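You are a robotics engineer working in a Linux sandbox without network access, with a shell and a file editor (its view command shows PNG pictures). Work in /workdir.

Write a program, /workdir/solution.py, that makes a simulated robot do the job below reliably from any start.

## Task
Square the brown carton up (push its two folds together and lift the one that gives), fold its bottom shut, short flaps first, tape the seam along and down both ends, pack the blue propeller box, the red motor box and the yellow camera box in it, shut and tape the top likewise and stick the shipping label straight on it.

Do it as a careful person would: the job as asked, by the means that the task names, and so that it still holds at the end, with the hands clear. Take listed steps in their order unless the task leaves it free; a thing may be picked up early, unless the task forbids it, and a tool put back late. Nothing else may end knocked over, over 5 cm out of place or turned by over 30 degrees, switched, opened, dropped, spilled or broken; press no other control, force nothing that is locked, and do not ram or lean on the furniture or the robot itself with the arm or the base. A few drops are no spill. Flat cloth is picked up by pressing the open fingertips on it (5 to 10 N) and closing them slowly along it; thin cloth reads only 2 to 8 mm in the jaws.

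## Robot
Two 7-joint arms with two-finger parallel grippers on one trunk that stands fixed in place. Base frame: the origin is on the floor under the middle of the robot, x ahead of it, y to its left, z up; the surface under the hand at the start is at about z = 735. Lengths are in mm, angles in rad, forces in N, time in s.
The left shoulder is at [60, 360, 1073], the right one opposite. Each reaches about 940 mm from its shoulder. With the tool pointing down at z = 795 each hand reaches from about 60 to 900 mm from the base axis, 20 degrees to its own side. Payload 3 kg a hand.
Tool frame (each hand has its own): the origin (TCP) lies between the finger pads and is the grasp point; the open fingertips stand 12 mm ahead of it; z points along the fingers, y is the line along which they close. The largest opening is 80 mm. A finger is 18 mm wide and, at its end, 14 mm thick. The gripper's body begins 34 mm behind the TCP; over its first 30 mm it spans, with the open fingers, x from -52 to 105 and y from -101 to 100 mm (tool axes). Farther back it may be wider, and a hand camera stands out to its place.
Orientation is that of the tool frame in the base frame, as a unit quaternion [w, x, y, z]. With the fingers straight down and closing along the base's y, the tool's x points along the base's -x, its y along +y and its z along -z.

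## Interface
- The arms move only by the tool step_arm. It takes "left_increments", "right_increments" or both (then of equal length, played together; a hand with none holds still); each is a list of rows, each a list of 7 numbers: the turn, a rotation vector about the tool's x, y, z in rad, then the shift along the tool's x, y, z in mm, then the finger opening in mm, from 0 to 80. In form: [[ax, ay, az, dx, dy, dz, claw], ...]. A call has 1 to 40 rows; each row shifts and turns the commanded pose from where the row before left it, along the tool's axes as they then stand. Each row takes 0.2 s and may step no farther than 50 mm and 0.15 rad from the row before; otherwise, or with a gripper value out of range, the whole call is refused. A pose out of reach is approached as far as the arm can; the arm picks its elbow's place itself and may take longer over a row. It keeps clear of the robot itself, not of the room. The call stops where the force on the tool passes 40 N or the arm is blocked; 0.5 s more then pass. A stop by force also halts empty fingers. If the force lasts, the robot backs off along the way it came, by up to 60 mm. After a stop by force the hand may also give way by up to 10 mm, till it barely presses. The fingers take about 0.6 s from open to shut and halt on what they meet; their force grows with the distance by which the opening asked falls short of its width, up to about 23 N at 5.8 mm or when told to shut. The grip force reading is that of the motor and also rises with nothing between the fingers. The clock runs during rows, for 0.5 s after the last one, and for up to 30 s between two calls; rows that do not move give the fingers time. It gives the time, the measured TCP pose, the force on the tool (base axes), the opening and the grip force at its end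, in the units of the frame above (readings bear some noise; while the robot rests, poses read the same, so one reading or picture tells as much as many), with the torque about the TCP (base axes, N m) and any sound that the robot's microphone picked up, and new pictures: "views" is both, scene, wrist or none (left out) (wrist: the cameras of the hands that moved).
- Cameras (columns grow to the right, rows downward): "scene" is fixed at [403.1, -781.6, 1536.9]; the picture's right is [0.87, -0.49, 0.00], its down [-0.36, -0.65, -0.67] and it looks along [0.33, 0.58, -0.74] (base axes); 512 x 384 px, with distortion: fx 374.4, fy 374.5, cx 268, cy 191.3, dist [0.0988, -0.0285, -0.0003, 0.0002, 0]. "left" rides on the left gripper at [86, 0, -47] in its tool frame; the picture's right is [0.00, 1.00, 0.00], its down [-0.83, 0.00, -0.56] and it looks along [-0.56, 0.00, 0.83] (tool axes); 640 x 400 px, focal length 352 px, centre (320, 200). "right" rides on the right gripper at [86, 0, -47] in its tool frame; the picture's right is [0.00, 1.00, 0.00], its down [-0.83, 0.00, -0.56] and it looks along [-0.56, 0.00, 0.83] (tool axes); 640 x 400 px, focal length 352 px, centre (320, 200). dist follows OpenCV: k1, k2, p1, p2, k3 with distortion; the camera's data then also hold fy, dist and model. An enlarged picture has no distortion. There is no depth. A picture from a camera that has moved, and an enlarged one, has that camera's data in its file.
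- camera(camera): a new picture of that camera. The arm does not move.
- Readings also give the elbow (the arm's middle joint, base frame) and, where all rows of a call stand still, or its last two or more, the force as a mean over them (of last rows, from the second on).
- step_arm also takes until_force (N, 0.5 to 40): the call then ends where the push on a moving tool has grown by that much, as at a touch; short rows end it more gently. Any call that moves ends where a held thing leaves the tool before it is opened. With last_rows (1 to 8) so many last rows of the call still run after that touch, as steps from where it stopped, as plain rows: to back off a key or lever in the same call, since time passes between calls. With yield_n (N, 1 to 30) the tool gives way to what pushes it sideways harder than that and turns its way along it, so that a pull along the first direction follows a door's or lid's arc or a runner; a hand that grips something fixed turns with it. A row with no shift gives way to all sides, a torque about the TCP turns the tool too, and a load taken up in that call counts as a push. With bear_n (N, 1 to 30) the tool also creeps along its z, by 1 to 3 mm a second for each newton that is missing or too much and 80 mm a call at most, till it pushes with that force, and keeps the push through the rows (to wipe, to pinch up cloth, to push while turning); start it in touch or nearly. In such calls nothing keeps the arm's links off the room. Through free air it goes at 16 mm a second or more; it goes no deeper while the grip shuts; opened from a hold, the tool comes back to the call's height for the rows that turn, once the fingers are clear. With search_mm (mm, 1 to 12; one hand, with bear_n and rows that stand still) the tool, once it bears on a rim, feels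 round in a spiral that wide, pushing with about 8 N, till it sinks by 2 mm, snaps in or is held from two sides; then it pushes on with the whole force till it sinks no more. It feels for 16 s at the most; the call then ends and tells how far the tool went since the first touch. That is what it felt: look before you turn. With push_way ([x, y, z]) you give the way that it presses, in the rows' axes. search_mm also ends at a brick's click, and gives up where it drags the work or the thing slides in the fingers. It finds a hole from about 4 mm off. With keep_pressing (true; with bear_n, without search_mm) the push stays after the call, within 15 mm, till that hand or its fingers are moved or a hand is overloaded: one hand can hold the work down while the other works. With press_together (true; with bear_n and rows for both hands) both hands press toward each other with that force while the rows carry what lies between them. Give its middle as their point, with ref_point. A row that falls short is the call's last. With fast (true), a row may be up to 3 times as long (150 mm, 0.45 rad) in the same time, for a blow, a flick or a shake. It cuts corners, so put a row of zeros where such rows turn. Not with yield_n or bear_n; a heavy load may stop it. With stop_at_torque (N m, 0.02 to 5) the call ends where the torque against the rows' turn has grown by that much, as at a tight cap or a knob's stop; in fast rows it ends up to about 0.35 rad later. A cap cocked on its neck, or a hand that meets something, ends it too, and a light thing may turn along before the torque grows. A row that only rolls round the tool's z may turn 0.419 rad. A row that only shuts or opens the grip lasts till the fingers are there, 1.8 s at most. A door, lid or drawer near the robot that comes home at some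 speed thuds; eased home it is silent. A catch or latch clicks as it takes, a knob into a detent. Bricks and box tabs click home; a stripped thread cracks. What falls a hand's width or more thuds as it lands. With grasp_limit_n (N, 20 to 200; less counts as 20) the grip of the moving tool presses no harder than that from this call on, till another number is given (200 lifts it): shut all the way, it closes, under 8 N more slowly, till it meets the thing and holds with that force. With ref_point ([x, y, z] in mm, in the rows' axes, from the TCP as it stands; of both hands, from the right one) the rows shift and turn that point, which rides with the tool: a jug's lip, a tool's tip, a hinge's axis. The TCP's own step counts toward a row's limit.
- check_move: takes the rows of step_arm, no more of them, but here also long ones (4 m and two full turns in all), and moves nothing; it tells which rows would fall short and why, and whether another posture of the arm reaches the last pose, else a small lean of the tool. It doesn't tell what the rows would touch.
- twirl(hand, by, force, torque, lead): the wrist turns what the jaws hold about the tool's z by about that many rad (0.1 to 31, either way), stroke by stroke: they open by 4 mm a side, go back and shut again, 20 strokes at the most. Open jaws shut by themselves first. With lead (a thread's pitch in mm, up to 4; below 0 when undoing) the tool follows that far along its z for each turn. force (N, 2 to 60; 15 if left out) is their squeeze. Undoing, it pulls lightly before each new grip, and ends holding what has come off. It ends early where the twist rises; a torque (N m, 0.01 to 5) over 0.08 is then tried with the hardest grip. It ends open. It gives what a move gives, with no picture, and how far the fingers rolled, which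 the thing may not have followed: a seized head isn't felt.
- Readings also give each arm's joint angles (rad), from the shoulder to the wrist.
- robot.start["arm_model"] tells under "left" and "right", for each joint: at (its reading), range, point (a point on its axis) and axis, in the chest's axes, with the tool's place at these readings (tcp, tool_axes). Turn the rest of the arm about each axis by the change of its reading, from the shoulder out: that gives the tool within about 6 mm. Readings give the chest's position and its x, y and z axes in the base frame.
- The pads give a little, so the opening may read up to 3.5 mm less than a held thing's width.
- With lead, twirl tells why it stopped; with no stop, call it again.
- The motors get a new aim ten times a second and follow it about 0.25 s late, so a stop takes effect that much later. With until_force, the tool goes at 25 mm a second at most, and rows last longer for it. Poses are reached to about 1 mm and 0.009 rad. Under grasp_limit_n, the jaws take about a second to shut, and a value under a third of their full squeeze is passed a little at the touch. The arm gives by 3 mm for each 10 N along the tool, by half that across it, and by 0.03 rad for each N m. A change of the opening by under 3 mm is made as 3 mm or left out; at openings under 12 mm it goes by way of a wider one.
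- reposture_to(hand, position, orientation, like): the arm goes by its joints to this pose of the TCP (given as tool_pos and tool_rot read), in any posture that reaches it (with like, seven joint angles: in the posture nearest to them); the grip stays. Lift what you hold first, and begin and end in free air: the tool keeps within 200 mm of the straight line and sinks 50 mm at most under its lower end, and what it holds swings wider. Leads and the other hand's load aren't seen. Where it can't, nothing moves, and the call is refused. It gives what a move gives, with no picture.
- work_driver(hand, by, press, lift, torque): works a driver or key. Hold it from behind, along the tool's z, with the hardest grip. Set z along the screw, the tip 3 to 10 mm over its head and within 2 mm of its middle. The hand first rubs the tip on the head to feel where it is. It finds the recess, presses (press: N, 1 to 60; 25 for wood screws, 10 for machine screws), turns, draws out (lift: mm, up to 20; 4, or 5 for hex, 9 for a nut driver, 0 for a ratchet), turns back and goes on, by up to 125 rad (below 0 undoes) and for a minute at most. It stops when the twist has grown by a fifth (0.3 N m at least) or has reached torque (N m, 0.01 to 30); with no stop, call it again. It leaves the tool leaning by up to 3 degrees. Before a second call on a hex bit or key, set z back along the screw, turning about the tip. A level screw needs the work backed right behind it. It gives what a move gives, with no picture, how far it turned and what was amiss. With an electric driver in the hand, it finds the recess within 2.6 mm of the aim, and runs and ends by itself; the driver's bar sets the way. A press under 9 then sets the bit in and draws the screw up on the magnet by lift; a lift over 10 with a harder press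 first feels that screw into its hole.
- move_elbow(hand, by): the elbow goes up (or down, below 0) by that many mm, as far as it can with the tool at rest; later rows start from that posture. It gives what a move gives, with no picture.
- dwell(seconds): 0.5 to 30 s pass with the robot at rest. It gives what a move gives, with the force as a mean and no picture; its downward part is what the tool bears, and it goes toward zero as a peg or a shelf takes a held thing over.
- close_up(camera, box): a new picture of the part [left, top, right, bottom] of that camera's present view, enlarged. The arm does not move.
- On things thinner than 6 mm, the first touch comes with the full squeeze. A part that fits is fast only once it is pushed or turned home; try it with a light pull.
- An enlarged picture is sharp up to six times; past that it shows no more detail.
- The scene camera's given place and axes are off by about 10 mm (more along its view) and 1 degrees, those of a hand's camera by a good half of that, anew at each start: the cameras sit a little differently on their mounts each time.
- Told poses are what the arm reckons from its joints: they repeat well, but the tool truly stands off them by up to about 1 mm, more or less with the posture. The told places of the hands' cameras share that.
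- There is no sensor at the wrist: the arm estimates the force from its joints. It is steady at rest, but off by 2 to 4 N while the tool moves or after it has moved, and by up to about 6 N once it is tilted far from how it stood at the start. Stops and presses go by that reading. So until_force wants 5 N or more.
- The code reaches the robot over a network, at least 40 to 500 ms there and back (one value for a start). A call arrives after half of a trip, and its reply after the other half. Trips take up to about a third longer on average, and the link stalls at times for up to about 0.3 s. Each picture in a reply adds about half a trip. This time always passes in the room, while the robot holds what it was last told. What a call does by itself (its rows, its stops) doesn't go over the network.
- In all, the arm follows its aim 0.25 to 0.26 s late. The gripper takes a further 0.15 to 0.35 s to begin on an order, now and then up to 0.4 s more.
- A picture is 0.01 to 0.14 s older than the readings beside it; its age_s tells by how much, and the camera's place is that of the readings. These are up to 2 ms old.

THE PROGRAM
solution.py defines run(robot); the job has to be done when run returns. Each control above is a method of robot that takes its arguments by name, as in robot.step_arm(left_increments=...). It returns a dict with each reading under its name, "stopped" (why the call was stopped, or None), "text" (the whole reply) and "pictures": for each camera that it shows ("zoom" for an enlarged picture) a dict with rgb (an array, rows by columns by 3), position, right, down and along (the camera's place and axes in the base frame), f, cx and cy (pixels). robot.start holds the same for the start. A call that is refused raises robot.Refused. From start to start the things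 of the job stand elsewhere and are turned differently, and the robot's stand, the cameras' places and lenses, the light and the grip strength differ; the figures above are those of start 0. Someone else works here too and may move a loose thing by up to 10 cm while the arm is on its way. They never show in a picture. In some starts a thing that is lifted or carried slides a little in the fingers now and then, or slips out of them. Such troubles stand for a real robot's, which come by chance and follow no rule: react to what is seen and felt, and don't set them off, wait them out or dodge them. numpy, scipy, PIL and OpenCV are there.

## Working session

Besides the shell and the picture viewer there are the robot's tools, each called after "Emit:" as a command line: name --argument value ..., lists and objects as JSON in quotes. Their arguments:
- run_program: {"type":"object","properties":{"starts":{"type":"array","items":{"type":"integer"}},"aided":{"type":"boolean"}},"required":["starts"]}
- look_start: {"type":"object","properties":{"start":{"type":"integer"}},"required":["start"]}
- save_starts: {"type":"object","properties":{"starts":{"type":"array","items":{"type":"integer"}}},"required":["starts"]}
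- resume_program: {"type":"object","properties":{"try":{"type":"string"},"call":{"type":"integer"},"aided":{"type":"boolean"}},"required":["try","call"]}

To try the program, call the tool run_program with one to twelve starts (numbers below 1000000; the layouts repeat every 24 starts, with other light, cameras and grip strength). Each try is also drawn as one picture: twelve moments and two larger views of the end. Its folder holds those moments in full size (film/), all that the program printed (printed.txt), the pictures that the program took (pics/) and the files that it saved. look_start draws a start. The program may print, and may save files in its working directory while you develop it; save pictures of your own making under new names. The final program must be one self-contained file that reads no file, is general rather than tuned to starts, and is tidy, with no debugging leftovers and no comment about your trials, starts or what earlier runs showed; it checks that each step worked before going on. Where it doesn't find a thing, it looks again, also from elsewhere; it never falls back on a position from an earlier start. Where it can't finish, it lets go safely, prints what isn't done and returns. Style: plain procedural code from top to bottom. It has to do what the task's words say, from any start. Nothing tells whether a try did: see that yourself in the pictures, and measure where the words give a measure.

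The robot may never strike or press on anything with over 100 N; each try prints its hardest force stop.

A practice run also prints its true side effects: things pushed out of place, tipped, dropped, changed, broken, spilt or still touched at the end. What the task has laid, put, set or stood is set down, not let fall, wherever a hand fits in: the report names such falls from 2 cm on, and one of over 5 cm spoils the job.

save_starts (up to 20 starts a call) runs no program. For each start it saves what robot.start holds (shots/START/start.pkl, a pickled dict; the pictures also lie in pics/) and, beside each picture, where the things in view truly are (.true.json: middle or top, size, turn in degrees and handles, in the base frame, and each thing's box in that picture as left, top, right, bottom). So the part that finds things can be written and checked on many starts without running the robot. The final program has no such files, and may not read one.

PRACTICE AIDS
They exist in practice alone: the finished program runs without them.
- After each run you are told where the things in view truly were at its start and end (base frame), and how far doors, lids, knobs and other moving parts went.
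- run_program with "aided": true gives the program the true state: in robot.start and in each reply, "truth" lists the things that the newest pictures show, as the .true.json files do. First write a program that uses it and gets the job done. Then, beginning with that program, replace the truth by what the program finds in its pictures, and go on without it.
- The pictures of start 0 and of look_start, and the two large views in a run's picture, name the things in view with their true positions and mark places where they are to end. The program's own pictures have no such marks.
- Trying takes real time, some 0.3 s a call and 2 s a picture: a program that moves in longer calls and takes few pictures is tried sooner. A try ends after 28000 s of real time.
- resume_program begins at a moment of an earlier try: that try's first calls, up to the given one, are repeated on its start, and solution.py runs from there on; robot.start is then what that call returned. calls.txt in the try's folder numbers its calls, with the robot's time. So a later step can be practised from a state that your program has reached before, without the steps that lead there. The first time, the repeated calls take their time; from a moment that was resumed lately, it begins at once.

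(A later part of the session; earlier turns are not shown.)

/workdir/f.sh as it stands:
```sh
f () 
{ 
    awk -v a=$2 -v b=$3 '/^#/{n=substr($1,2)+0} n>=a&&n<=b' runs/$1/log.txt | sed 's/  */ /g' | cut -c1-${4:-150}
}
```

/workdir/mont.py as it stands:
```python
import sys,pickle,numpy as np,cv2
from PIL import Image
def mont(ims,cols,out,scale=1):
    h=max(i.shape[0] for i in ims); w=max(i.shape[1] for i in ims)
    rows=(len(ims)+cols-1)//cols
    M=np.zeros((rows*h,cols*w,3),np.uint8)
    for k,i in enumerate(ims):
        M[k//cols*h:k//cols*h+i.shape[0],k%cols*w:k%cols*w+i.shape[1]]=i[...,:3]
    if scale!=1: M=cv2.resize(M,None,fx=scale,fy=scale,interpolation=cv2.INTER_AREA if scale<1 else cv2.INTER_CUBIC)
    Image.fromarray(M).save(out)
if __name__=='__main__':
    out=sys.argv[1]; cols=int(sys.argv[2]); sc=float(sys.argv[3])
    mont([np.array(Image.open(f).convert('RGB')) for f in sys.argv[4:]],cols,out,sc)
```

Emit:
run_program --starts '[71,82,83,84,85,86,87,88,89,90,91,92]' --aided true

```text
start 71: the program ran to its end; ended at 969 s after 370 calls; force stops 0; side effects: none; picture: runs/119_start71/film.png
truly, at the start (base frame, mm): brown carton middle [618.0, -203.0, 737.0], turned -72.0 degrees; blue propeller box middle [586.0, 126.0, 750.0], turned -121.0 degrees; brown carton inside top [576.0, -217.0, 823.0], turned -72.0 degrees; red motor box middle [646.0, 248.0, 752.0], turned -165.0 degrees; yellow camera box middle [632.0, -15.0, 752.0], turned -123.0 degrees; shipping label middle [824.0, 45.0, 810.0], turned -87.0 degrees; brown carton front bottom flap middle [529.0, -232.0, 737.0], turned to 0.0 degrees (shut 90.0, open 0.0); brown carton left bottom flap middle [522.0, -197.0, 744.0], turned to 0.0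 degrees (shut 90.0, open 0.0); brown carton back bottom flap middle [580.0, -394.0, 747.0], turned to 0.0 degrees (shut 90.0, open 0.0); brown carton left wall middle [608.0, -170.0, 744.0], turned to 2.0 degrees (shut 90.0, open 0.0); brown carton back wall middle [670.0, -365.0, 747.0], turned to 178.0 degrees (shut 90.0, open 0.0); brown carton left top flap middle [693.0, -143.0, 744.0], turned to 0.0 degrees (shut 90.0, open 0.0); brown carton front top flap middle [708.0, -175.0, 737.0], turned to 0.0 degrees (shut 90.0, open 0.0); brown carton back top flap middle [759.0, -337.0, 747.0], turned to 0.0 degrees (shut 90.0, open 0.0); label feeder middle [850.0, 46.0, 772.0], turned -87.0 degrees
truly, at the end (base frame, mm): brown carton middle [651.0, -235.0, 787.0], turned -167.0 degrees; shipping label middle [622.0, -106.0, 840.0], turned -76.0 degrees; red tape gun middle [711.0, -629.0, 764.0], turned -21.0 degrees; brown carton front top flap middle [641.0, -193.0, 838.0], turned to 90.3 degrees (shut 90.0, open 0.0); brown carton right top flap middle [550.0, -168.0, 831.0], turned to 94.4 degrees (shut 90.0, open 0.0)
truly, parts that move: brown carton front bottom flap turns from 90 (shut) to 0 (open) degrees: 0 at the start, 0 to 90.3 on the way, 90 at the end; brown carton left bottom flap turns from 90 (shut) to 0 (open) degrees: 0 at the start, 0 to 163.1 on the way, 89.7 at the end; brown carton back bottom flap turns from 90 (shut) to 0 (open) degrees: 0 at the start, -2.8 to 90.3 on the way, 90 at the end; brown carton left wall turns from 90 (shut) to 0 (open) degrees: 2 at the start, 2 to 91.4 on the way, 87.7 at the end; brown carton back wall turns from 90 (shut) to 0 (open) degrees: 178 at the start, 88.6 to 178 on the way, 92.3 at the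 end; brown carton left top flap turns from 90 (shut) to 0 (open) degrees: 0 at the start, 0 to 163.1 on the way, 93.8 at the end; brown carton front top flap turns from 90 (shut) to 0 (open) degrees: 0 at the start, -95.4 to 90.4 on the way, 90.3 at the end; brown carton back top flap turns from 90 (shut) to 0 (open) degrees: 0 at the start, -95.9 to 90.4 on the way, 90.4 at the end

start 82: the program ran to its end; ended at 886 s after 360 calls; force stops 0; side effects: none; picture: runs/119_start82/film.png
truly, at the start (base frame, mm): brown carton middle [644.0, -124.0, 737.0], turned -97.0 degrees; blue propeller box middle [600.0, 280.0, 750.0], turned -41.0 degrees; brown carton inside top [600.0, -119.0, 823.0], turned -97.0 degrees; red motor box middle [602.0, 73.0, 752.0], turned 123.0 degrees; yellow camera box middle [514.0, 61.0, 752.0], turned -106.0 degrees; shipping label middle [790.0, 82.0, 810.0], turned -96.0 degrees; brown carton back bottom flap middle [531.0, -282.0, 747.0], turned to 0.0 degrees (shut 90.0, open 0.0); brown carton front bottom flap middle [551.0, -113.0, 737.0], turned to 0.0 degrees (shut 90.0, open 0.0); brown carton back wall middle [624.0, -293.0, 747.0], turned to 178.0 degrees (shut 90.0, open 0.0); brown carton left bottom flap middle [559.0, -79.0, 744.0], turned to 0.0 degrees (shut 90.0, open 0.0); brown carton right bottom flap middle [531.0, -318.0, 740.0], turned to -0.0 degrees (shut 90.0, open 0.0); brown carton left wall middle [648.0, -89.0, 744.0], turned to 2.0 degrees (shut 90.0, open 0.0); brown carton right wall middle [620.0, -328.0, 740.0], turned to 2.0 degrees (shut 90.0, open 0.0); brown carton back top flap middle [718.0, -304.0, 747.0], turned to 0.0 degrees (shut 90.0, open 0.0);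 brown carton front top flap middle [737.0, -135.0, 737.0], turned to 0.0 degrees (shut 90.0, open 0.0); brown carton left top flap middle [737.0, -100.0, 744.0], turned to 0.0 degrees (shut 90.0, open 0.0)
truly, at the end (base frame, mm): brown carton middle [625.0, -201.0, 787.0], turned -157.0 degrees; shipping label middle [581.0, -78.0, 841.0], turned -67.0 degrees; red tape gun middle [739.0, -515.0, 764.0], turned 6.0 degrees; brown carton front top flap middle [609.0, -161.0, 838.0], turned to 90.2 degrees (shut 90.0, open 0.0); brown carton right top flap middle [516.0, -151.0, 832.0], turned to 93.3 degrees (shut 90.0, open 0.0)
truly, parts that move: brown carton back bottom flap turns from 90 (shut) to 0 (open) degrees: 0 at the start, -2.8 to 90.3 on the way, 90 at the end; brown carton front bottom flap turns from 90 (shut) to 0 (open) degrees: 0 at the start, 0 to 90.3 on the way, 90 at the end; brown carton back wall turns from 90 (shut) to 0 (open) degrees: 178 at the start, 87.5 to 178 on the way, 92.3 at the end; brown carton left bottom flap turns from 90 (shut) to 0 (open) degrees: 0 at the start, 0 to 171.1 on the way, 89.7 at the end; brown carton right bottom flap turns from 90 (shut) to 0 (open) degrees: -0 at the start, -0 to 169.1 on the way, 89.7 at the end; brown carton left wall turns from 90 (shut) to 0 (open) degrees: 2 at the start, 2 to 92.6 on the way, 87.7 at the end; brown carton right wall turns from 90 (shut) to 0 (open) degrees: 2 at the start, 2 to 92.6 on the way, 87.7 at the end; brown carton back top flap turns from 90 (shut) to 0 (open) degrees: 0 at the start, -96.8 to 90.4 on the way, 90.3 at the end

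start 83: the program ran to its end; ended at 932 s after 388 calls; force stops 0; side effects: none; picture: runs/119_start83/film.png
truly, at the start (base frame, mm): brown carton middle [768.0, -254.0, 737.0], turned -116.0 degrees; blue propeller box middle [788.0, 166.0, 750.0], turned 133.0 degrees; brown carton inside top [728.0, -234.0, 823.0], turned -116.0 degrees; red motor box middle [738.0, -37.0, 752.0], turned -7.0 degrees; yellow camera box middle [629.0, 122.0, 752.0], turned 58.0 degrees; shipping label middle [875.0, -15.0, 810.0], turned -113.0 degrees; brown carton back bottom flap middle [609.0, -365.0, 747.0], turned to 0.0 degrees (shut 90.0, open 0.0); brown carton right bottom flap middle [597.0, -398.0, 740.0], turned to -0.0 degrees (shut 90.0, open 0.0); brown carton back wall middle [693.0, -406.0, 747.0], turned to 178.0 degrees (shut 90.0, open 0.0); brown carton right wall middle [678.0, -438.0, 740.0], turned to 2.0 degrees (shut 90.0, open 0.0); brown carton front bottom flap middle [684.0, -212.0, 737.0], turned to 0.0 degrees (shut 90.0, open 0.0); brown carton left bottom flap middle [703.0, -182.0, 744.0], turned to 0.0 degrees (shut 90.0, open 0.0); brown carton back top flap middle [778.0, -448.0, 747.0], turned to 0.0 degrees (shut 90.0, open 0.0); brown carton right top flap middle [759.0, -477.0, 740.0], turned to -0.0 degrees (shut 90.0, open 0.0); brown carton left wall middle [784.0, -222.0, 744.0], turned to 2.0 degrees (shut 90.0, open 0.0); brown carton front top flap middle [853.0, -295.0, 737.0], turned to 0.0 degrees (shut 90.0, open 0.0)
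truly, at the end (base frame, mm): brown carton middle [655.0, -235.0, 787.0], turned 180.0 degrees; shipping label middle [651.0, -104.0, 840.0], turned -90.0 degrees; brown carton front top flap middle [655.0, -192.0, 838.0], turned to 90.3 degrees (shut 90.0, open 0.0)
truly, parts that move: brown carton back bottom flap turns from 90 (shut) to 0 (open) degrees: 0 at the start, -2.9 to 90.3 on the way, 90 at the end; brown carton right bottom flap turns from 90 (shut) to 0 (open) degrees: -0 at the start, -0 to 172 on the way, 89.7 at the end; brown carton back wall turns from 90 (shut) to 0 (open) degrees: 178 at the start, 86.9 to 178 on the way, 92.3 at the end; brown carton right wall turns from 90 (shut) to 0 (open) degrees: 2 at the start, 2 to 93.1 on the way, 87.7 at the end; brown carton front bottom flap turns from 90 (shut) to 0 (open) degrees: 0 at the start, 0 to 90.3 on the way, 90 at the end; brown carton left bottom flap turns from 90 (shut) to 0 (open) degrees: 0 at the start, 0 to 164.8 on the way, 89.7 at the end; brown carton back top flap turns from 90 (shut) to 0 (open) degrees: 0 at the start, -96 to 90.4 on the way, 90.3 at the end; brown carton right top flap turns from 90 (shut) to 0 (open) degrees: -0 at the start, -0 to 164.1 on the way, 93.1 at the end

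start 84: the program ran to its end; ended at 998 s after 381 calls; force stops 0; side effects: none; picture: runs/119_start84/film.png
truly, at the start (base frame, mm): brown carton middle [652.0, -280.0, 737.0], turned -102.0 degrees; blue propeller box middle [628.0, 103.0, 750.0], turned 33.0 degrees; brown carton inside top [608.0, -270.0, 823.0], turned -102.0 degrees; red motor box middle [564.0, 0.0, 752.0], turned 4.0 degrees; yellow camera box middle [672.0, -52.0, 752.0], turned -147.0 degrees; shipping label middle [809.0, -38.0, 810.0], turned -74.0 degrees; brown carton back bottom flap middle [525.0, -426.0, 747.0], turned to 0.0 degrees (shut 90.0, open 0.0); brown carton right bottom flap middle [521.0, -462.0, 740.0], turned to -0.0 degrees (shut 90.0, open 0.0); brown carton front bottom flap middle [560.0, -260.0, 737.0], turned to 0.0 degrees (shut 90.0, open 0.0); brown carton back wall middle [616.0, -446.0, 747.0], turned to 178.0 degrees (shut 90.0, open 0.0); brown carton left bottom flap middle [571.0, -227.0, 744.0], turned to 0.0 degrees (shut 90.0, open 0.0); brown carton right wall middle [609.0, -480.0, 740.0], turned to 2.0 degrees (shut 90.0, open 0.0); brown carton left wall middle [659.0, -245.0, 744.0], turned to 2.0 degrees (shut 90.0, open 0.0); brown carton back top flap middle [708.0, -465.0, 747.0], turned to 0.0 degrees (shut 90.0, open 0.0); brown carton right top flap middle [697.0, -499.0, 740.0], turned to -0.0 degrees (shut 90.0, open 0.0); brown carton front top flap middle [744.0, -299.0, 737.0], turned to 0.0 degrees (shut 90.0, open 0.0)
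truly, at the end (base frame, mm): brown carton middle [584.0, -323.0, 787.0], turned -178.0 degrees; shipping label middle [581.0, -190.0, 840.0], turned -87.0 degrees; brown carton front top flap middle [583.0, -280.0, 838.0], turned to 90.3 degrees (shut 90.0, open 0.0); brown carton right top flap middle [499.0, -238.0, 832.0], turned to 93.0 degrees (shut 90.0, open 0.0); red tape gun middle [661.0, -664.0, 764.0], turned -3.0 degrees; brown carton left top flap middle [656.0, -235.0, 832.0], turned to 92.9 degrees (shut 90.0, open 0.0); brown carton back top flap middle [572.0, -193.0, 838.0], turned to 90.3 degrees (shut 90.0, open 0.0); brown carton right wall middle [456.0, -242.0, 787.0], turned to 87.7 degrees (shut 90.0, open 0.0)
truly, parts that move: brown carton back bottom flap turns from 90 (shut) to 0 (open) degrees: 0 at the start, -2.8 to 90.3 on the way, 90 at the end; brown carton right bottom flap turns from 90 (shut) to 0 (open) degrees: -0 at the start, -0 to 172 on the way, 89.7 at the end; brown carton front bottom flap turns from 90 (shut) to 0 (open) degrees: 0 at the start, 0 to 90.3 on the way, 90 at the end; brown carton back wall turns from 90 (shut) to 0 (open) degrees: 178 at the start, 87.3 to 178 on the way, 92.3 at the end; brown carton left bottom flap turns from 90 (shut) to 0 (open) degrees: 0 at the start, 0 to 167.2 on the way, 89.7 at the end; brown carton right wall turns from 90 (shut) to 0 (open) degrees: 2 at the start, 2 to 92.7 on the way, 87.7 at the end; brown carton left wall turns from 90 (shut) to 0 (open) degrees: 2 at the start, 2 to 92.7 on the way, 87.7 at the end; brown carton back top flap turns from 90 (shut) to 0 (open) degrees: 0 at the start, -95.5 to 90.4 on the way, 90.3 at the end

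start 85: the program ran to its end; ended at 870 s after 368 calls; force stops 0; side effects: none; picture: runs/119_start85/film.png
truly, at the start (base frame, mm): brown carton middle [655.0, -108.0, 737.0], turned -82.0 degrees; blue propeller box middle [729.0, 350.0, 750.0], turned 99.0 degrees; brown carton inside top [611.0, -114.0, 823.0], turned -82.0 degrees; red motor box middle [688.0, 127.0, 752.0], turned -167.0 degrees; yellow camera box middle [629.0, 311.0, 752.0], turned 160.0 degrees; shipping label middle [839.0, 268.0, 810.0], turned -115.0 degrees; brown carton back wall middle [677.0, -277.0, 747.0], turned to 178.0 degrees (shut 90.0, open 0.0); brown carton left wall middle [650.0, -73.0, 744.0], turned to 2.0 degrees (shut 90.0, open 0.0); brown carton front top flap middle [748.0, -96.0, 737.0], turned to 0.0 degrees (shut 90.0, open 0.0); brown carton front bottom flap middle [562.0, -120.0, 737.0], turned to 0.0 degrees (shut 90.0, open 0.0); brown carton left top flap middle [740.0, -62.0, 744.0], turned to 0.0 degrees (shut 90.0, open 0.0); brown carton back top flap middle [770.0, -264.0, 747.0], turned to 0.0 degrees (shut 90.0, open 0.0); brown carton left bottom flap middle [561.0, -85.0, 744.0], turned to 0.0 degrees (shut 90.0, open 0.0); brown carton back bottom flap middle [584.0, -289.0, 747.0], turned to 0.0 degrees (shut 90.0, open 0.0); brown carton right wall middle [682.0, -312.0, 740.0], turned to 2.0 degrees (shut 90.0, open 0.0); brown carton right top flap middle [771.0, -300.0, 740.0], turned to -0.0 degrees (shut 90.0, open 0.0)
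truly, at the end (base frame, mm): brown carton middle [692.0, -165.0, 787.0], turned -178.0 degrees; shipping label middle [689.0, -32.0, 840.0], turned -88.0 degrees
truly, parts that move: brown carton back wall turns from 90 (shut) to 0 (open) degrees: 178 at the start, 89.3 to 178 on the way, 92.3 at the end; brown carton left wall turns from 90 (shut) to 0 (open) degrees: 2 at the start, 2 to 90.7 on the way, 87.7 at the end; brown carton front top flap turns from 90 (shut) to 0 (open) degrees: 0 at the start, -96.5 to 90.3 on the way, 90.2 at the end; brown carton front bottom flap turns from 90 (shut) to 0 (open) degrees: 0 at the start, 0 to 90.3 on the way, 90 at the end; brown carton left top flap turns from 90 (shut) to 0 (open) degrees: 0 at the start, 0 to 162 on the way, 91.4 at the end; brown carton back top flap turns from 90 (shut) to 0 (open) degrees: 0 at the start, -94.9 to 90.4 on the way, 90.3 at the end; brown carton left bottom flap turns from 90 (shut) to 0 (open) degrees: 0 at the start, 0 to 172 on the way, 89.7 at the end; brown carton back bottom flap turns from 90 (shut) to 0 (open) degrees: 0 at the start, -2.8 to 90.3 on the way, 90 at the end

start 86: the program ran to its end; ended at 456 s after 184 calls; force stops 0; side effects: none; picture: runs/119_start86/film.png
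truly, at the start (base frame, mm): brown carton middle [670.0, -109.0, 737.0], turned -82.0 degrees; blue propeller box middle [717.0, 350.0, 750.0], turned -14.0 degrees; brown carton inside top [626.0, -115.0, 823.0], turned -82.0 degrees; red motor box middle [773.0, 227.0, 752.0], turned -104.0 degrees; yellow camera box middle [685.0, 93.0, 752.0], turned 79.0 degrees; shipping label middle [869.0, 242.0, 810.0], turned -99.0 degrees; brown carton front bottom flap middle [577.0, -122.0, 737.0], turned to 0.0 degrees (shut 90.0, open 0.0); brown carton left bottom flap middle [576.0, -86.0, 744.0], turned to 0.0 degrees (shut 90.0, open 0.0); brown carton back bottom flap middle [599.0, -290.0, 747.0], turned to 0.0 degrees (shut 90.0, open 0.0); brown carton left wall middle [665.0, -75.0, 744.0], turned to 2.0 degrees (shut 90.0, open 0.0); brown carton back wall middle [692.0, -278.0, 747.0], turned to 178.0 degrees (shut 90.0, open 0.0); brown carton left top flap middle [755.0, -63.0, 744.0], turned to 0.0 degrees (shut 90.0, open 0.0); brown carton front top flap middle [763.0, -97.0, 737.0], turned to 0.0 degrees (shut 90.0, open 0.0); brown carton back top flap middle [785.0, -266.0, 747.0], turned to 0.0 degrees (shut 90.0, open 0.0)
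truly, at the end (base frame, mm): brown carton middle [682.0, -165.0, 871.0], turned 0.0 degrees; blue propeller box middle [717.0, 350.0, 750.0], turned -14.0 degrees; brown carton inside top [682.0, -78.0, 916.0], turned 0.0 degrees; red motor box middle [761.0, 441.0, 752.0], turned 0.0 degrees; yellow camera box middle [625.0, 265.0, 752.0], turned 90.0 degrees; shipping label middle [869.0, 242.0, 810.0], turned -99.0 degrees
truly, parts that move: brown carton front bottom flap turns from 90 (shut) to 0 (open) degrees: 0 at the start, 0 to 90.3 on the way, 90.2 at the end; brown carton left bottom flap turns from 90 (shut) to 0 (open) degrees: 0 at the start, 0 to 171 on the way, 90 at the end; brown carton back bottom flap turns from 90 (shut) to 0 (open) degrees: 0 at the start, -2.7 to 90.3 on the way, 90.3 at the end; brown carton left wall turns from 90 (shut) to 0 (open) degrees: 2 at the start, 2 to 92.2 on the way, 87.7 at the end; brown carton back wall turns from 90 (shut) to 0 (open) degrees: 178 at the start, 87.8 to 178 on the way, 92.3 at the end; brown carton left top flap turns from 90 (shut) to 0 (open) degrees: 0 at the start, 0 to 0 on the way, 0 at the end; brown carton front top flap turns from 90 (shut) to 0 (open) degrees: 0 at the start, 0 to 1.6 on the way, 0.7 at the end; brown carton back top flap turns from 90 (shut) to 0 (open) degrees: 0 at the start, 0 to 1.3 on the way, 1.3 at the end

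start 87: the program ran to its end; ended at 878 s after 359 calls; force stops 0; side effects: none; picture: runs/119_start87/film.png
truly, at the start (base frame, mm): brown carton middle [755.0, -220.0, 737.0], turned -90.0 degrees; blue propeller box middle [728.0, 207.0, 750.0], turned 57.0 degrees; brown carton inside top [710.0, -220.0, 823.0], turned -90.0 degrees; red motor box middle [734.0, -30.0, 752.0], turned 20.0 degrees; yellow camera box middle [643.0, -22.0, 752.0], turned -180.0 degrees; shipping label middle [855.0, 35.0, 810.0], turned -90.0 degrees; brown carton back bottom flap middle [661.0, -390.0, 747.0], turned to 0.0 degrees (shut 90.0, open 0.0); brown carton front bottom flap middle [661.0, -220.0, 737.0], turned to 0.0 degrees (shut 90.0, open 0.0); brown carton right bottom flap middle [665.0, -425.0, 740.0], turned to -0.0 degrees (shut 90.0, open 0.0); brown carton left bottom flap middle [665.0, -185.0, 744.0], turned to 0.0 degrees (shut 90.0, open 0.0); brown carton back wall middle [755.0, -390.0, 747.0], turned to 178.0 degrees (shut 90.0, open 0.0); brown carton right wall middle [755.0, -425.0, 740.0], turned to 2.0 degrees (shut 90.0, open 0.0); brown carton left wall middle [755.0, -185.0, 744.0], turned to 2.0 degrees (shut 90.0, open 0.0); label feeder middle [881.0, 35.0, 772.0], turned -90.0 degrees
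truly, at the end (base frame, mm): brown carton middle [676.0, -235.0, 787.0], turned -173.0 degrees; shipping label middle [658.0, -105.0, 840.0], turned -83.0 degrees; brown carton front top flap middle [670.0, -192.0, 838.0], turned to 90.2 degrees (shut 90.0, open 0.0); red tape gun middle [770.0, -638.0, 764.0], turned 5.0 degrees; brown carton right top flap middle [583.0, -157.0, 832.0], turned to 93.1 degrees (shut 90.0, open 0.0)
truly, parts that move: brown carton back bottom flap turns from 90 (shut) to 0 (open) degrees: 0 at the start, -2.7 to 90.3 on the way, 90 at the end; brown carton front bottom flap turns from 90 (shut) to 0 (open) degrees: 0 at the start, 0 to 90.3 on the way, 90 at the end; brown carton right bottom flap turns from 90 (shut) to 0 (open) degrees: -0 at the start, -0 to 172 on the way, 89.7 at the end; brown carton left bottom flap turns from 90 (shut) to 0 (open) degrees: 0 at the start, 0 to 165.3 on the way, 89.7 at the end; brown carton back wall turns from 90 (shut) to 0 (open) degrees: 178 at the start, 88.9 to 178 on the way, 92.3 at the end; brown carton right wall turns from 90 (shut) to 0 (open) degrees: 2 at the start, 2 to 91.1 on the way, 87.7 at the end; brown carton left wall turns from 90 (shut) to 0 (open) degrees: 2 at the start, 2 to 91.1 on the way, 87.7 at the end; brown carton back top flap turns from 90 (shut) to 0 (open) degrees: 0 at the start, -96.5 to 90.4 on the way, 90.3 at the end

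start 88: the program ran to its end; ended at 979 s after 398 calls; force stops 0; side effects: none; picture: runs/119_start88/film.png
truly, at the start (base frame, mm): brown carton middle [706.0, -152.0, 737.0], turned -94.0 degrees; blue propeller box middle [648.0, 326.0, 750.0], turned -60.0 degrees; brown carton inside top [661.0, -149.0, 823.0], turned -94.0 degrees; red motor box middle [661.0, 101.0, 752.0], turned -20.0 degrees; yellow camera box middle [586.0, 23.0, 752.0], turned 173.0 degrees; shipping label middle [834.0, 176.0, 810.0], turned -93.0 degrees; brown carton back bottom flap middle [600.0, -314.0, 747.0], turned to 0.0 degrees (shut 90.0, open 0.0); brown carton front bottom flap middle [612.0, -145.0, 737.0], turned to 0.0 degrees (shut 90.0, open 0.0); brown carton left bottom flap middle [619.0, -110.0, 744.0], turned to 0.0 degrees (shut 90.0, open 0.0); brown carton right bottom flap middle [601.0, -350.0, 740.0], turned to -0.0 degrees (shut 90.0, open 0.0); brown carton back wall middle [693.0, -321.0, 747.0], turned to 178.0 degrees (shut 90.0, open 0.0); brown carton left wall middle [708.0, -117.0, 744.0], turned to 2.0 degrees (shut 90.0, open 0.0); label feeder middle [860.0, 175.0, 772.0], turned -93.0 degrees; brown carton back top flap middle [787.0, -328.0, 747.0], turned to 0.0 degrees (shut 90.0, open 0.0); brown carton front top flap middle [799.0, -159.0, 737.0], turned to 0.0 degrees (shut 90.0, open 0.0); brown carton left top flap middle [798.0, -123.0, 744.0], turned to 0.0 degrees (shut 90.0, open 0.0)
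truly, at the end (base frame, mm): brown carton middle [659.0, -210.0, 787.0], turned -162.0 degrees; shipping label middle [623.0, -83.0, 840.0], turned -72.0 degrees; red tape gun middle [769.0, -535.0, 764.0], turned -16.0 degrees
truly, parts that move: brown carton back bottom flap turns from 90 (shut) to 0 (open) degrees: 0 at the start, -2.8 to 90.3 on the way, 90 at the end; brown carton front bottom flap turns from 90 (shut) to 0 (open) degrees: 0 at the start, 0 to 90.3 on the way, 90 at the end; brown carton left bottom flap turns from 90 (shut) to 0 (open) degrees: 0 at the start, 0 to 170.9 on the way, 89.7 at the end; brown carton right bottom flap turns from 90 (shut) to 0 (open) degrees: -0 at the start, -0 to 169.7 on the way, 89.7 at the end; brown carton back wall turns from 90 (shut) to 0 (open) degrees: 178 at the start, 87.5 to 178 on the way, 92.3 at the end; brown carton left wall turns from 90 (shut) to 0 (open) degrees: 2 at the start, 2 to 92.5 on the way, 87.7 at the end; brown carton back top flap turns from 90 (shut) to 0 (open) degrees: 0 at the start, -95.1 to 90.4 on the way, 90.3 at the end; brown carton front top flap turns from 90 (shut) to 0 (open) degrees: 0 at the start, -96.6 to 90.4 on the way, 90.2 at the end

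start 89: the program ran to its end; ended at 908 s after 359 calls; force stops 0; side effects: none; picture: runs/119_start89/film.png
truly, at the start (base frame, mm): brown carton middle [748.0, -165.0, 737.0], turned -95.0 degrees; blue propeller box middle [729.0, 311.0, 750.0], turned 167.0 degrees; brown carton inside top [704.0, -161.0, 823.0], turned -95.0 degrees; red motor box middle [659.0, 141.0, 752.0], turned 101.0 degrees; yellow camera box middle [725.0, 28.0, 752.0], turned 15.0 degrees; shipping label middle [857.0, 89.0, 810.0], turned -90.0 degrees; brown carton back bottom flap middle [639.0, -326.0, 747.0], turned to 0.0 degrees (shut 90.0, open 0.0); brown carton front bottom flap middle [655.0, -157.0, 737.0], turned to 0.0 degrees (shut 90.0, open 0.0); brown carton left bottom flap middle [662.0, -122.0, 744.0], turned to 0.0 degrees (shut 90.0, open 0.0); brown carton right bottom flap middle [640.0, -361.0, 740.0], turned to -0.0 degrees (shut 90.0, open 0.0); brown carton back wall middle [733.0, -335.0, 747.0], turned to 178.0 degrees (shut 90.0, open 0.0); brown carton left wall middle [752.0, -131.0, 744.0], turned to 2.0 degrees (shut 90.0, open 0.0); brown carton right wall middle [729.0, -370.0, 740.0], turned to 2.0 degrees (shut 90.0, open 0.0); brown carton back top flap middle [826.0, -343.0, 747.0], turned to 0.0 degrees (shut 90.0, open 0.0); label feeder middle [883.0, 89.0, 772.0], turned -90.0 degrees; brown carton front top flap middle [842.0, -174.0, 737.0], turned to 0.0 degrees (shut 90.0, open 0.0)
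truly, at the end (base frame, mm): brown carton middle [680.0, -213.0, 787.0], turned -171.0 degrees; shipping label middle [663.0, -84.0, 840.0], turned -82.0 degrees
truly, parts that move: brown carton back bottom flap turns from 90 (shut) to 0 (open) degrees: 0 at the start, -2.8 to 90.3 on the way, 90 at the end; brown carton front bottom flap turns from 90 (shut) to 0 (open) degrees: 0 at the start, 0 to 90.3 on the way, 90 at the end; brown carton left bottom flap turns from 90 (shut) to 0 (open) degrees: 0 at the start, 0 to 166.2 on the way, 89.7 at the end; brown carton right bottom flap turns from 90 (shut) to 0 (open) degrees: -0 at the start, -0 to 172 on the way, 89.8 at the end; brown carton back wall turns from 90 (shut) to 0 (open) degrees: 178 at the start, 87.7 to 178 on the way, 92.3 at the end; brown carton left wall turns from 90 (shut) to 0 (open) degrees: 2 at the start, 2 to 92.4 on the way, 87.7 at the end; brown carton right wall turns from 90 (shut) to 0 (open) degrees: 2 at the start, 2 to 92.4 on the way, 87.7 at the end; brown carton back top flap turns from 90 (shut) to 0 (open) degrees: 0 at the start, -96.3 to 90.4 on the way, 90.3 at the end

start 90: the program ran to its end; ended at 438 s after 193 calls; force stops 0; side effects: none; picture: runs/119_start90/film.png
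truly, at the start (base frame, mm): brown carton middle [624.0, -235.0, 737.0], turned -91.0 degrees; blue propeller box middle [755.0, -64.0, 750.0], turned 5.0 degrees; brown carton inside top [579.0, -235.0, 823.0], turned -91.0 degrees; red motor box middle [724.0, 120.0, 752.0], turned 85.0 degrees; yellow camera box middle [632.0, 44.0, 752.0], turned -6.0 degrees; shipping label middle [836.0, 65.0, 810.0], turned -76.0 degrees; brown carton left bottom flap middle [534.0, -199.0, 744.0], turned to 0.0 degrees (shut 90.0, open 0.0); brown carton front bottom flap middle [530.0, -234.0, 737.0], turned to 0.0 degrees (shut 90.0, open 0.0); brown carton left wall middle [624.0, -200.0, 744.0], turned to 2.0 degrees (shut 90.0, open 0.0); brown carton back bottom flap middle [528.0, -404.0, 747.0], turned to 0.0 degrees (shut 90.0, open 0.0); brown carton right bottom flap middle [531.0, -439.0, 740.0], turned to -0.0 degrees (shut 90.0, open 0.0); brown carton back wall middle [622.0, -405.0, 747.0], turned to 178.0 degrees (shut 90.0, open 0.0); brown carton left top flap middle [714.0, -201.0, 744.0], turned to 0.0 degrees (shut 90.0, open 0.0); brown carton front top flap middle [718.0, -237.0, 737.0], turned to 0.0 degrees (shut 90.0, open 0.0); brown carton right wall middle [621.0, -441.0, 740.0], turned to 2.0 degrees (shut 90.0, open 0.0); label feeder middle [862.0, 71.0, 772.0], turned -76.0 degrees
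truly, at the end (base frame, mm): brown carton middle [658.0, -232.0, 871.0], turned 14.0 degrees; blue propeller box middle [648.0, 149.0, 750.0], turned -180.0 degrees; brown carton inside top [637.0, -148.0, 916.0], turned 14.0 degrees; shipping label middle [836.0, 65.0, 810.0], turned -76.0 degrees; brown carton front bottom flap middle [650.0, -198.0, 948.0], turned to 53.4 degrees (shut 90.0, open 0.0); brown carton left bottom flap middle [564.0, -168.0, 918.0], turned to 89.9 degrees (shut 90.0, open 0.0); brown carton left wall middle [522.0, -177.0, 871.0], turned to 87.7 degrees (shut 90.0, open 0.0); brown carton front top flap middle [658.0, -231.0, 778.0], turned to 1.4 degrees (shut 90.0, open 0.0); red tape gun middle [779.0, -391.0, 764.0], turned -29.0 degrees
truly, parts that move: brown carton left bottom flap turns from 90 (shut) to 0 (open) degrees: 0 at the start, 0 to 171.3 on the way, 89.9 at the end; brown carton front bottom flap turns from 90 (shut) to 0 (open) degrees: 0 at the start, 0 to 90.3 on the way, 53.4 at the end; brown carton left wall turns from 90 (shut) to 0 (open) degrees: 2 at the start, 2 to 95.4 on the way, 87.7 at the end; brown carton back bottom flap turns from 90 (shut) to 0 (open) degrees: 0 at the start, -2.8 to 90.3 on the way, 53.2 at the end; brown carton right bottom flap turns from 90 (shut) to 0 (open) degrees: -0 at the start, -0 to 171.5 on the way, 89.9 at the end; brown carton back wall turns from 90 (shut) to 0 (open) degrees: 178 at the start, 84.6 to 178 on the way, 92.3 at the end; brown carton left top flap turns from 90 (shut) to 0 (open) degrees: 0 at the start, 0 to 0 on the way, 0 at the end; brown carton front top flap turns from 90 (shut) to 0 (open) degrees: 0 at the start, -0.7 to 1.9 on the way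, 1.4 at the end

start 91: the program ran to its end; ended at 929 s after 361 calls; force stops 0; side effects: none; picture: runs/119_start91/film.png
truly, at the start (base frame, mm): brown carton middle [684.0, -137.0, 737.0], turned -121.0 degrees; blue propeller box middle [490.0, 69.0, 750.0], turned 89.0 degrees; brown carton inside top [646.0, -114.0, 823.0], turned -121.0 degrees; red motor box middle [598.0, 295.0, 752.0], turned -165.0 degrees; yellow camera box middle [572.0, 103.0, 752.0], turned -160.0 degrees; shipping label middle [752.0, 120.0, 810.0], turned -97.0 degrees; label feeder middle [778.0, 117.0, 772.0], turned -97.0 degrees; brown carton back wall middle [596.0, -282.0, 747.0], turned to 178.0 degrees (shut 90.0, open 0.0); brown carton back bottom flap middle [515.0, -233.0, 747.0], turned to 0.0 degrees (shut 90.0, open 0.0); brown carton right wall middle [577.0, -312.0, 740.0], turned to 2.0 degrees (shut 90.0, open 0.0); brown carton right bottom flap middle [500.0, -265.0, 740.0], turned to -0.0 degrees (shut 90.0, open 0.0); brown carton back top flap middle [676.0, -331.0, 747.0], turned to 0.0 degrees (shut 90.0, open 0.0); brown carton right top flap middle [654.0, -359.0, 740.0], turned to -0.0 degrees (shut 90.0, open 0.0); brown carton front bottom flap middle [604.0, -88.0, 737.0], turned to 0.0 degrees (shut 90.0, open 0.0); brown carton left wall middle [702.0, -107.0, 744.0], turned to 2.0 degrees (shut 90.0, open 0.0); brown carton left bottom flap middle [625.0, -60.0, 744.0], turned to 0.0 degrees (shut 90.0, open 0.0)
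truly, at the end (base frame, mm): brown carton middle [637.0, -201.0, 787.0], turned -157.0 degrees; shipping label middle [584.0, -83.0, 840.0], turned -66.0 degrees; red tape gun middle [670.0, -484.0, 764.0], turned 7.0 degrees; brown carton front top flap middle [620.0, -161.0, 838.0], turned to 90.2 degrees (shut 90.0, open 0.0); brown carton right top flap middle [526.0, -152.0, 832.0], turned to 93.5 degrees (shut 90.0, open 0.0)
truly, parts that move: brown carton back wall turns from 90 (shut) to 0 (open) degrees: 178 at the start, 89 to 178 on the way, 92.3 at the end; brown carton back bottom flap turns from 90 (shut) to 0 (open) degrees: 0 at the start, -2.8 to 90.3 on the way, 90 at the end; brown carton right wall turns from 90 (shut) to 0 (open) degrees: 2 at the start, 2 to 91 on the way, 87.7 at the end; brown carton right bottom flap turns from 90 (shut) to 0 (open) degrees: -0 at the start, -0 to 169.2 on the way, 89.7 at the end; brown carton back top flap turns from 90 (shut) to 0 (open) degrees: 0 at the start, -95.1 to 90.4 on the way, 90.3 at the end; brown carton right top flap turns from 90 (shut) to 0 (open) degrees: -0 at the start, -0 to 163.8 on the way, 93.5 at the end; brown carton front bottom flap turns from 90 (shut) to 0 (open) degrees: 0 at the start, 0 to 90.3 on the way, 90 at the end; brown carton left wall turns from 90 (shut) to 0 (open) degrees: 2 at the start, 2 to 91 on the way, 87.7 at the end

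start 92: the program ran to its end; ended at 948 s after 342 calls; force stops 0; side effects: none; picture: runs/119_start92/film.png
truly, at the start (base frame, mm): brown carton middle [589.0, -142.0, 737.0], turned -81.0 degrees; blue propeller box middle [582.0, 205.0, 750.0], turned 156.0 degrees; brown carton inside top [545.0, -149.0, 823.0], turned -81.0 degrees; red motor box middle [574.0, 67.0, 752.0], turned 17.0 degrees; yellow camera box middle [587.0, 319.0, 752.0], turned 66.0 degrees; shipping label middle [814.0, 70.0, 810.0], turned -107.0 degrees; brown carton back wall middle [614.0, -310.0, 747.0], turned to 178.0 degrees (shut 90.0, open 0.0); brown carton back top flap middle [707.0, -296.0, 747.0], turned to 0.0 degrees (shut 90.0, open 0.0); brown carton back bottom flap middle [521.0, -324.0, 747.0], turned to 0.0 degrees (shut 90.0, open 0.0); brown carton front top flap middle [681.0, -128.0, 737.0], turned to 0.0 degrees (shut 90.0, open 0.0); brown carton left wall middle [583.0, -107.0, 744.0], turned to 2.0 degrees (shut 90.0, open 0.0); brown carton front bottom flap middle [496.0, -156.0, 737.0], turned to 0.0 degrees (shut 90.0, open 0.0); brown carton left top flap middle [672.0, -94.0, 744.0], turned to 0.0 degrees (shut 90.0, open 0.0); brown carton left bottom flap middle [494.0, -121.0, 744.0], turned to 0.0 degrees (shut 90.0, open 0.0); red tape gun middle [710.0, -517.0, 764.0], turned -12.0 degrees
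truly, at the end (base frame, mm): brown carton middle [628.0, -202.0, 787.0], turned -156.0 degrees; shipping label middle [574.0, -83.0, 840.0], turned -67.0 degrees; red tape gun middle [712.0, -519.0, 764.0], turned -12.0 degrees; brown carton front top flap middle [611.0, -163.0, 838.0], turned to 90.2 degrees (shut 90.0, open 0.0); brown carton right top flap middle [517.0, -154.0, 832.0], turned to 93.5 degrees (shut 90.0, open 0.0)
truly, parts that move: brown carton back wall turns from 90 (shut) to 0 (open) degrees: 178 at the start, 87 to 178 on the way, 92.3 at the end; brown carton back top flap turns from 90 (shut) to 0 (open) degrees: 0 at the start, -96.7 to 90.4 on the way, 90.4 at the end; brown carton back bottom flap turns from 90 (shut) to 0 (open) degrees: 0 at the start, -2.9 to 90.3 on the way, 90 at the end; brown carton front top flap turns from 90 (shut) to 0 (open) degrees: 0 at the start, -96.3 to 90.4 on the way, 90.2 at the end; brown carton left wall turns from 90 (shut) to 0 (open) degrees: 2 at the start, 2 to 93 on the way, 87.7 at the end; brown carton front bottom flap turns from 90 (shut) to 0 (open) degrees: 0 at the start, 0 to 90.3 on the way, 90 at the end; brown carton left top flap turns from 90 (shut) to 0 (open) degrees: 0 at the start, 0 to 164.2 on the way, 92.7 at the end; brown carton left bottom flap turns from 90 (shut) to 0 (open) degrees: 0 at the start, 0 to 168.9 on the way, 89.7 at the end
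```

```bash
cd /workdir; for s in 86 90; do R=runs/119_start$s; echo "### $s"; grep -h "thud\|left the tool" $R/log.txt | cut -c1-160; grep -B16 -A12 FAIL $R/log.txt | sed 's/  */ /g' | cut -c1-230; done; grep tape_seen runs/119_*/log.txt | grep False
```

```text
### 86
#123 r(736,-400,907) e(-76,-314,-149) F(0,-1,1) g0 stopped in row 8 (right hand): the held thing left the tool; the commanded pose is now the measured one 
#179 l(715,149,1027) e(1,-2,0) F(0,0,0) g80 r(779,-529,811) e(0,0,2) F(0,1,1) g0 stopped in row 21 (right hand): the held thing left the tool; the commanded pos
#180 r(779,-529,811) e(0,0,0) F(1,1,1) g0 stopped in row 2 (right hand): the held thing left the tool; the commanded pose is now the measured one 
#165 r(807,-85,1104) e(0,0,1) F(4,0,-5) g24 M-0.61 gf22 heard: rip, rip
#166 r(791,-85,1121) e(-2,0,6) F(2,1,8) g22 M-0.05 gf21 heard: rip
#167 r(791,-85,1121) e(-2,0,6) F(1,1,8) g22 M0.07 gf22 
#168 r(791,-85,1121) e(-2,0,6) F(0,1,8) g22 M0.06 gf22 
#169 r(761,-85,1121) e(-1,1,7) F(2,2,6) g22 M-0.36 gf22 heard: rip
#170 l(600,144,978) e(1,-1,0) F(2,0,0) g40 
#171 r(464,-87,1071) e(20,1,11) F(2,0,4) g23 M-0.74 gf22 heard: rip, rip, rip, rip, rip
#172 r(442,-87,1060) e(-1,1,0) F(2,1,3) g23 M-0.55 gf22 heard: rip
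#173 l(716,-50,953) e(0,-1,0) F(0,-1,0) g80 
#174 l(716,-51,938) e(0,-2,10) F(-2,0,17) g80 
#175 r(370,-88,965) e(-1,0,0) F(1,2,-2) g22 M0.18 gf22 j4!0.09 
#176 r(382,-87,963) e(-5,1,-2) F(-9,1,-3) g24 M0.57 gf22 j4!0.13 heard: rip
#177 r(382,-87,912) e(-4,1,-1) F(-7,2,-1) g24 M0.43 gf22 heard: rip
#178 r(471,-88,1027) e(-3,0,0) F(-5,2,-3) g24 M0.33 gf22 
#179 l(715,149,1027) e(1,-2,0) F(0,0,0) g80 r(779,-529,811) e(0,0,2) F(0,1,1) g0 stopped in row 21 (right hand): the held thing left the tool; the commanded pose is now the measured one heard: snap
#180 r(779,-529,811) e(0,0,0) F(1,1,1) g0 stopped in row 2 (right hand): the held thing left the tool; the commanded pose is now the measured one 
FAIL Slipped('a thing slipped out of the fingers') [('tape_bottom', 1748), ('tape', 1425), ('free_right_hand', 1399), ('grip', 156), ('go', 151), ('move', 141)]
 q [ 0.06 0.44 0.23 1.61 0.16 1.04 -1.37] [-0.09 0.83 -0.15 1.62 0.54 0.44 -0.78]
 snap s01
 T (682,-165,871,0,90) bbF=90 fbF=90 rbF=90
letting go
#182 l(715,149,1027) e(0,0,0) F(1,-1,0) g80 r(779,-529,811) e(0,0,0) F(1,1,1) g20 M0.00 gf0 
#183 l(715,166,1095) e(0,0,0) F(2,0,-1) g80 r(756,-532,877) e(0,0,-1) F(0,1,-1) g20 M-0.15 gf0 
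#184 l(420,300,1090) e(0,0,0) F(2,0,0) g80 r(520,-519,1090) e(0,1,0) F(1,0,1) g80 
### 90
#131 r(735,-433,926) e(-16,-316,-129) F(0,-1,1) g0 stopped in row 10 (right hand): the held thing left the tool; the commanded pose is now the measured one 
#171 r(615,-395,999) e(0,-1,0) F(2,1,1) g80 hardest press of base, trunk or arm so far: 44 N
#173 r(735,-390,839) e(-1,-2,0) F(2,0,2) g80 hardest press of base, trunk or arm so far: 44 N
#174 r(736,-388,839) e(0,0,0) F(1,1,1) g80 hardest press of base, trunk or arm so far: 44 N
 confirm True
#176 r(737,-388,809) e(1,1,5) F(2,0,2) g60 the right forearm leant on something, up to 22 N hardest press of base, trunk or arm so far: 44 N
#177 r(742,-392,820) e(7,-3,56) F(2,1,0) g60 stopped in row 2 (right hand): the arm was blocked (forearm on something outside); the commanded pose is now the measured one the right forearm leant on something, up to 46 N hardest pr
#178 r(742,-392,820) e(0,0,0) F(2,1,0) g60 hardest press of base, trunk or arm so far: 45 N
#179 r(742,-392,920) e(0,0,0) F(2,2,2) g60 hardest press of base, trunk or arm so far: 45 N
#180 r(615,-394,1000) e(0,0,0) F(1,0,1) g80 hardest press of base, trunk or arm so far: 45 N
#182 r(737,-389,839) e(0,0,0) F(1,0,2) g80 hardest press of base, trunk or arm so far: 45 N
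 confirm True
#184 r(738,-389,808) e(1,0,4) F(2,1,1) g60 the right forearm leant on something, up to 20 N hardest press of base, trunk or arm so far: 45 N
#185 r(742,-389,808) e(5,0,44) F(2,0,2) g60 stopped in row 2 (right hand): the arm was blocked (forearm on something outside); the commanded pose is now the measured one the right forearm leant on something, up to 47 N hardest pre
#186 r(742,-389,808) e(0,0,0) F(1,0,2) g60 the right forearm leant on something, up to 15 N hardest press of base, trunk or arm so far: 46 N
#187 r(741,-389,905) e(0,0,-3) F(2,1,0) g60 the right forearm leant on something, up to 9 N hardest press of base, trunk or arm so far: 46 N
#188 r(617,-394,999) e(1,0,0) F(1,0,1) g80 hardest press of base, trunk or arm so far: 46 N
FAIL Trouble('the tape gun could not be picked up') [('tape_bottom', 1748), ('tape', 1427), ('tidy_gun', 1442), ('take_gun', 1293)]
 q [ 0.45 -0.61 -0.25 2.58 -0.16 1.16 0.3 ] [ 1.27 0.15 -1.34 2.28 0.26 0.64 -0.25]
 snap s01
 T (658,-232,871,14,90) bbF=53 fbF=53 rbF=90
letting go
#191 l(420,300,1091) e(0,0,0) F(0,0,1) g80 r(617,-394,999) e(0,0,0) F(0,0,1) g80 hardest press of base, trunk or arm so far: 46 N
#192 l(420,300,1161) e(0,0,0) F(1,-1,0) g80 r(603,-393,1067) e(1,0,-1) F(1,1,1) g80 hardest press of base, trunk or arm so far: 46 N
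#193 l(420,300,1090) e(0,0,0) F(0,-1,0) g80 r(520,-520,1090) e(0,0,0) F(1,2,0) g80 hardest press of base, trunk or arm so far: 46 N
runs/119_start86/log.txt:   tape_seen [False, False, False] standing (688,-90,0)
runs/119_start90/log.txt:   tape_seen [True, False, False] standing (634,-150,16)
```

```bash
cd /workdir && . f.sh; f 119_start90 126 171 190 | sed 's/hardest press of base, trunk or arm so far/HP/' | head -60; cat kin.py | head -40; python3 mont.py v/m.png 2 1.3 runs/119_start90/s01.png $(ls runs/119_start90/film/*|tail -4|head -3)
```

```text
#127 r(792,-636,803) e(0,0,-1) F(0,0,0) g60 
#128 r(793,-636,764) e(1,0,0) F(0,1,2) g60 
#129 r(792,-636,764) e(-1,0,0) F(1,1,3) g22 M-0.04 gf25 
#130 r(793,-636,808) e(1,0,-1) F(1,0,-4) g22 M-0.04 gf25 
#131 r(735,-433,926) e(-16,-316,-129) F(0,-1,1) g0 stopped in row 10 (right hand): the held thing left the tool; the commanded pose is now the measured one 
#132 r(735,-433,926) e(0,0,0) F(0,-1,1) g0 
#133 r(735,-433,926) e(0,0,0) F(0,-1,1) g80 
#134 l(418,298,1097) e(-2,-2,7) F(0,-1,0) g80 r(676,-326,1166) e(1,0,0) F(0,0,1) g80 
#135 l(420,301,1090) e(0,1,0) F(1,-1,0) g80 
 look q0.60 n1 (629,-150,16) err (-1,1,1)
#138 r(781,-106,983) e(0,0,0) F(1,0,2) g80 
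#140 r(496,-188,1008) e(0,0,1) F(1,1,1) g80 
 tape_seen [True, False, False] standing (634,-150,16)
#142 r(608,-444,1000) e(0,-1,1) F(1,1,1) g80 
#144 r(736,-388,840) e(0,1,1) F(2,1,1) g80 
 confirm True
#146 r(737,-388,814) e(1,0,10) F(2,0,1) g60 stopped in row 1 (right hand): the arm was blocked (forearm on something outside); the commanded pose is now the measured one the right forearm le
#147 r(737,-388,814) e(0,0,0) F(2,1,0) g80 the right forearm leant on something, up to 7 N
#148 r(606,-408,998) e(0,-1,-1) F(1,2,1) g80 the right forearm leant on something, up to 6 N
#150 r(736,-389,838) e(0,-1,-1) F(2,1,1) g80 
 confirm True
#152 r(738,-389,812) e(2,0,8) F(0,1,0) g60 stopped in row 1 (right hand): the arm was blocked (forearm on something outside); the commanded pose is now the measured one the right forearm lea
#153 r(738,-388,812) e(0,0,0) F(0,1,0) g80 the right forearm leant on something, up to 11 N
#154 r(607,-408,999) e(-1,-1,-1) F(0,1,2) g80 the right forearm leant on something, up to 6 N
#156 r(735,-388,838) e(-1,0,-1) F(2,0,2) g80 
 confirm True
#158 r(738,-387,809) e(1,1,5) F(1,1,2) g60 the right forearm leant on something, up to 31 N HP: 31 N
#159 r(742,-392,821) e(5,-4,57) F(1,0,1) g60 stopped in row 2 (right hand): the arm was blocked (forearm on something outside); the commanded pose is now the measured one the right forearm l
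#160 r(742,-392,821) e(0,0,0) F(1,0,1) g60 HP: 44 N
#161 r(741,-392,921) e(0,0,0) F(2,1,0) g60 HP: 44 N
#162 r(616,-393,1000) e(0,0,1) F(0,2,0) g80 HP: 44 N
#164 r(736,-390,840) e(0,0,1) F(0,2,2) g80 HP: 44 N
 confirm True
#166 r(738,-390,808) e(2,0,4) F(2,1,1) g60 the right forearm leant on something, up to 19 N HP: 44 N
#167 r(741,-390,809) e(5,-1,45) F(2,1,1) g60 stopped in row 2 (right hand): the arm was blocked (forearm on something outside); the commanded pose is now the measured one the right forearm l
#168 r(741,-390,809) e(0,0,0) F(2,1,1) g60 the right forearm leant on something, up to 11 N HP: 44 N
#169 r(740,-390,907) e(-1,0,-2) F(2,0,0) g60 the right forearm leant on something, up to 8 N HP: 44 N
#170 r(616,-394,998) e(0,1,-2) F(1,1,1) g80 HP: 44 N
#171 r(615,-395,999) e(0,-1,0) F(2,1,1) g80 HP: 44 N
import pickle,numpy as np
from scipy.spatial.transform import Rotation as Rot
M=pickle.load(open('/workdir/shots/0/start.pkl','rb'))['arm_model']; CH=np.array([0,0,1073.])
def rodr(a,t):
    K=np.array([[0,-a[2],a[1]],[a[2],0,-a[0]],[-a[1],a[0],0]]); return np.eye(3)+np.sin(t)*K+(1-np.cos(t))*K@K
A={h:{k:np.array(v,float) for k,v in m.items()} for h,m in M.items()}
def fk(h,q):
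    m=A[h]; R=np.eye(3); t=CH.copy(); P=[];AX=[]
    for i in range(7):
        a=m['axis'][i]/np.linalg.norm(m['axis'][i]); p=m['point'][i]; P.append(R@p+t); AX.append(R@a)
        Q=rodr(a,q[i]-m['at'][i]); t=t+R@(p-Q@p); R=R@Q
    return R@m['tcp']+t,R@m['tool_axes'].T,np.array(P),np.array(AX)
def ik(h,p,R,q0,it=80,ref=None,marg=0.05):
    q=np.array(q0,float); lo,hi=A[h]['range'].T; lo=lo+marg; hi=hi-marg
    for k in range(it):
        t,Rr,P,AX=fk(h,q); e=np.r_[(p-t)/300,Rot.from_matrix(R@Rr.T).as_rotvec()]
        J=np.vstack([np.cross(AX,t-P).T/300,AX.T]); Ji=J.T@np.linalg.inv(J@J.T+2e-3*np.eye(6))
        d=Ji@e
        if ref is not None and k<it-15: d+=(np.eye(7)-Ji@J)@(ref-q)*.2
        elif np.linalg.norm(e)<1e-3: break
        d*=min(1,.4/np.abs(d).max()); q=np.clip(q+d,lo,hi)
    return q,np.linalg.norm(e)
def margin(h,q):
    lo,hi=A[h]['range'].T; return np.minimum(q-lo,hi-q).min()
def sols(h,p,R,n=30,seed=0):
    r=np.random.default_rng(seed); lo,hi=A[h]['range'].T; out=[]; ref=np.array([0,0,0,1.9,0,1.2,-.7])
    for i in range(n):
        q,e=ik(h,np.array(p,float),R,r.uniform(lo,hi)*[.5,.5,.5,1,1,1,1],ref=ref)
        if e<3e-3 and all(np.abs(q-o).max()>.4 for o in out): out.append(q)
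    return out
```

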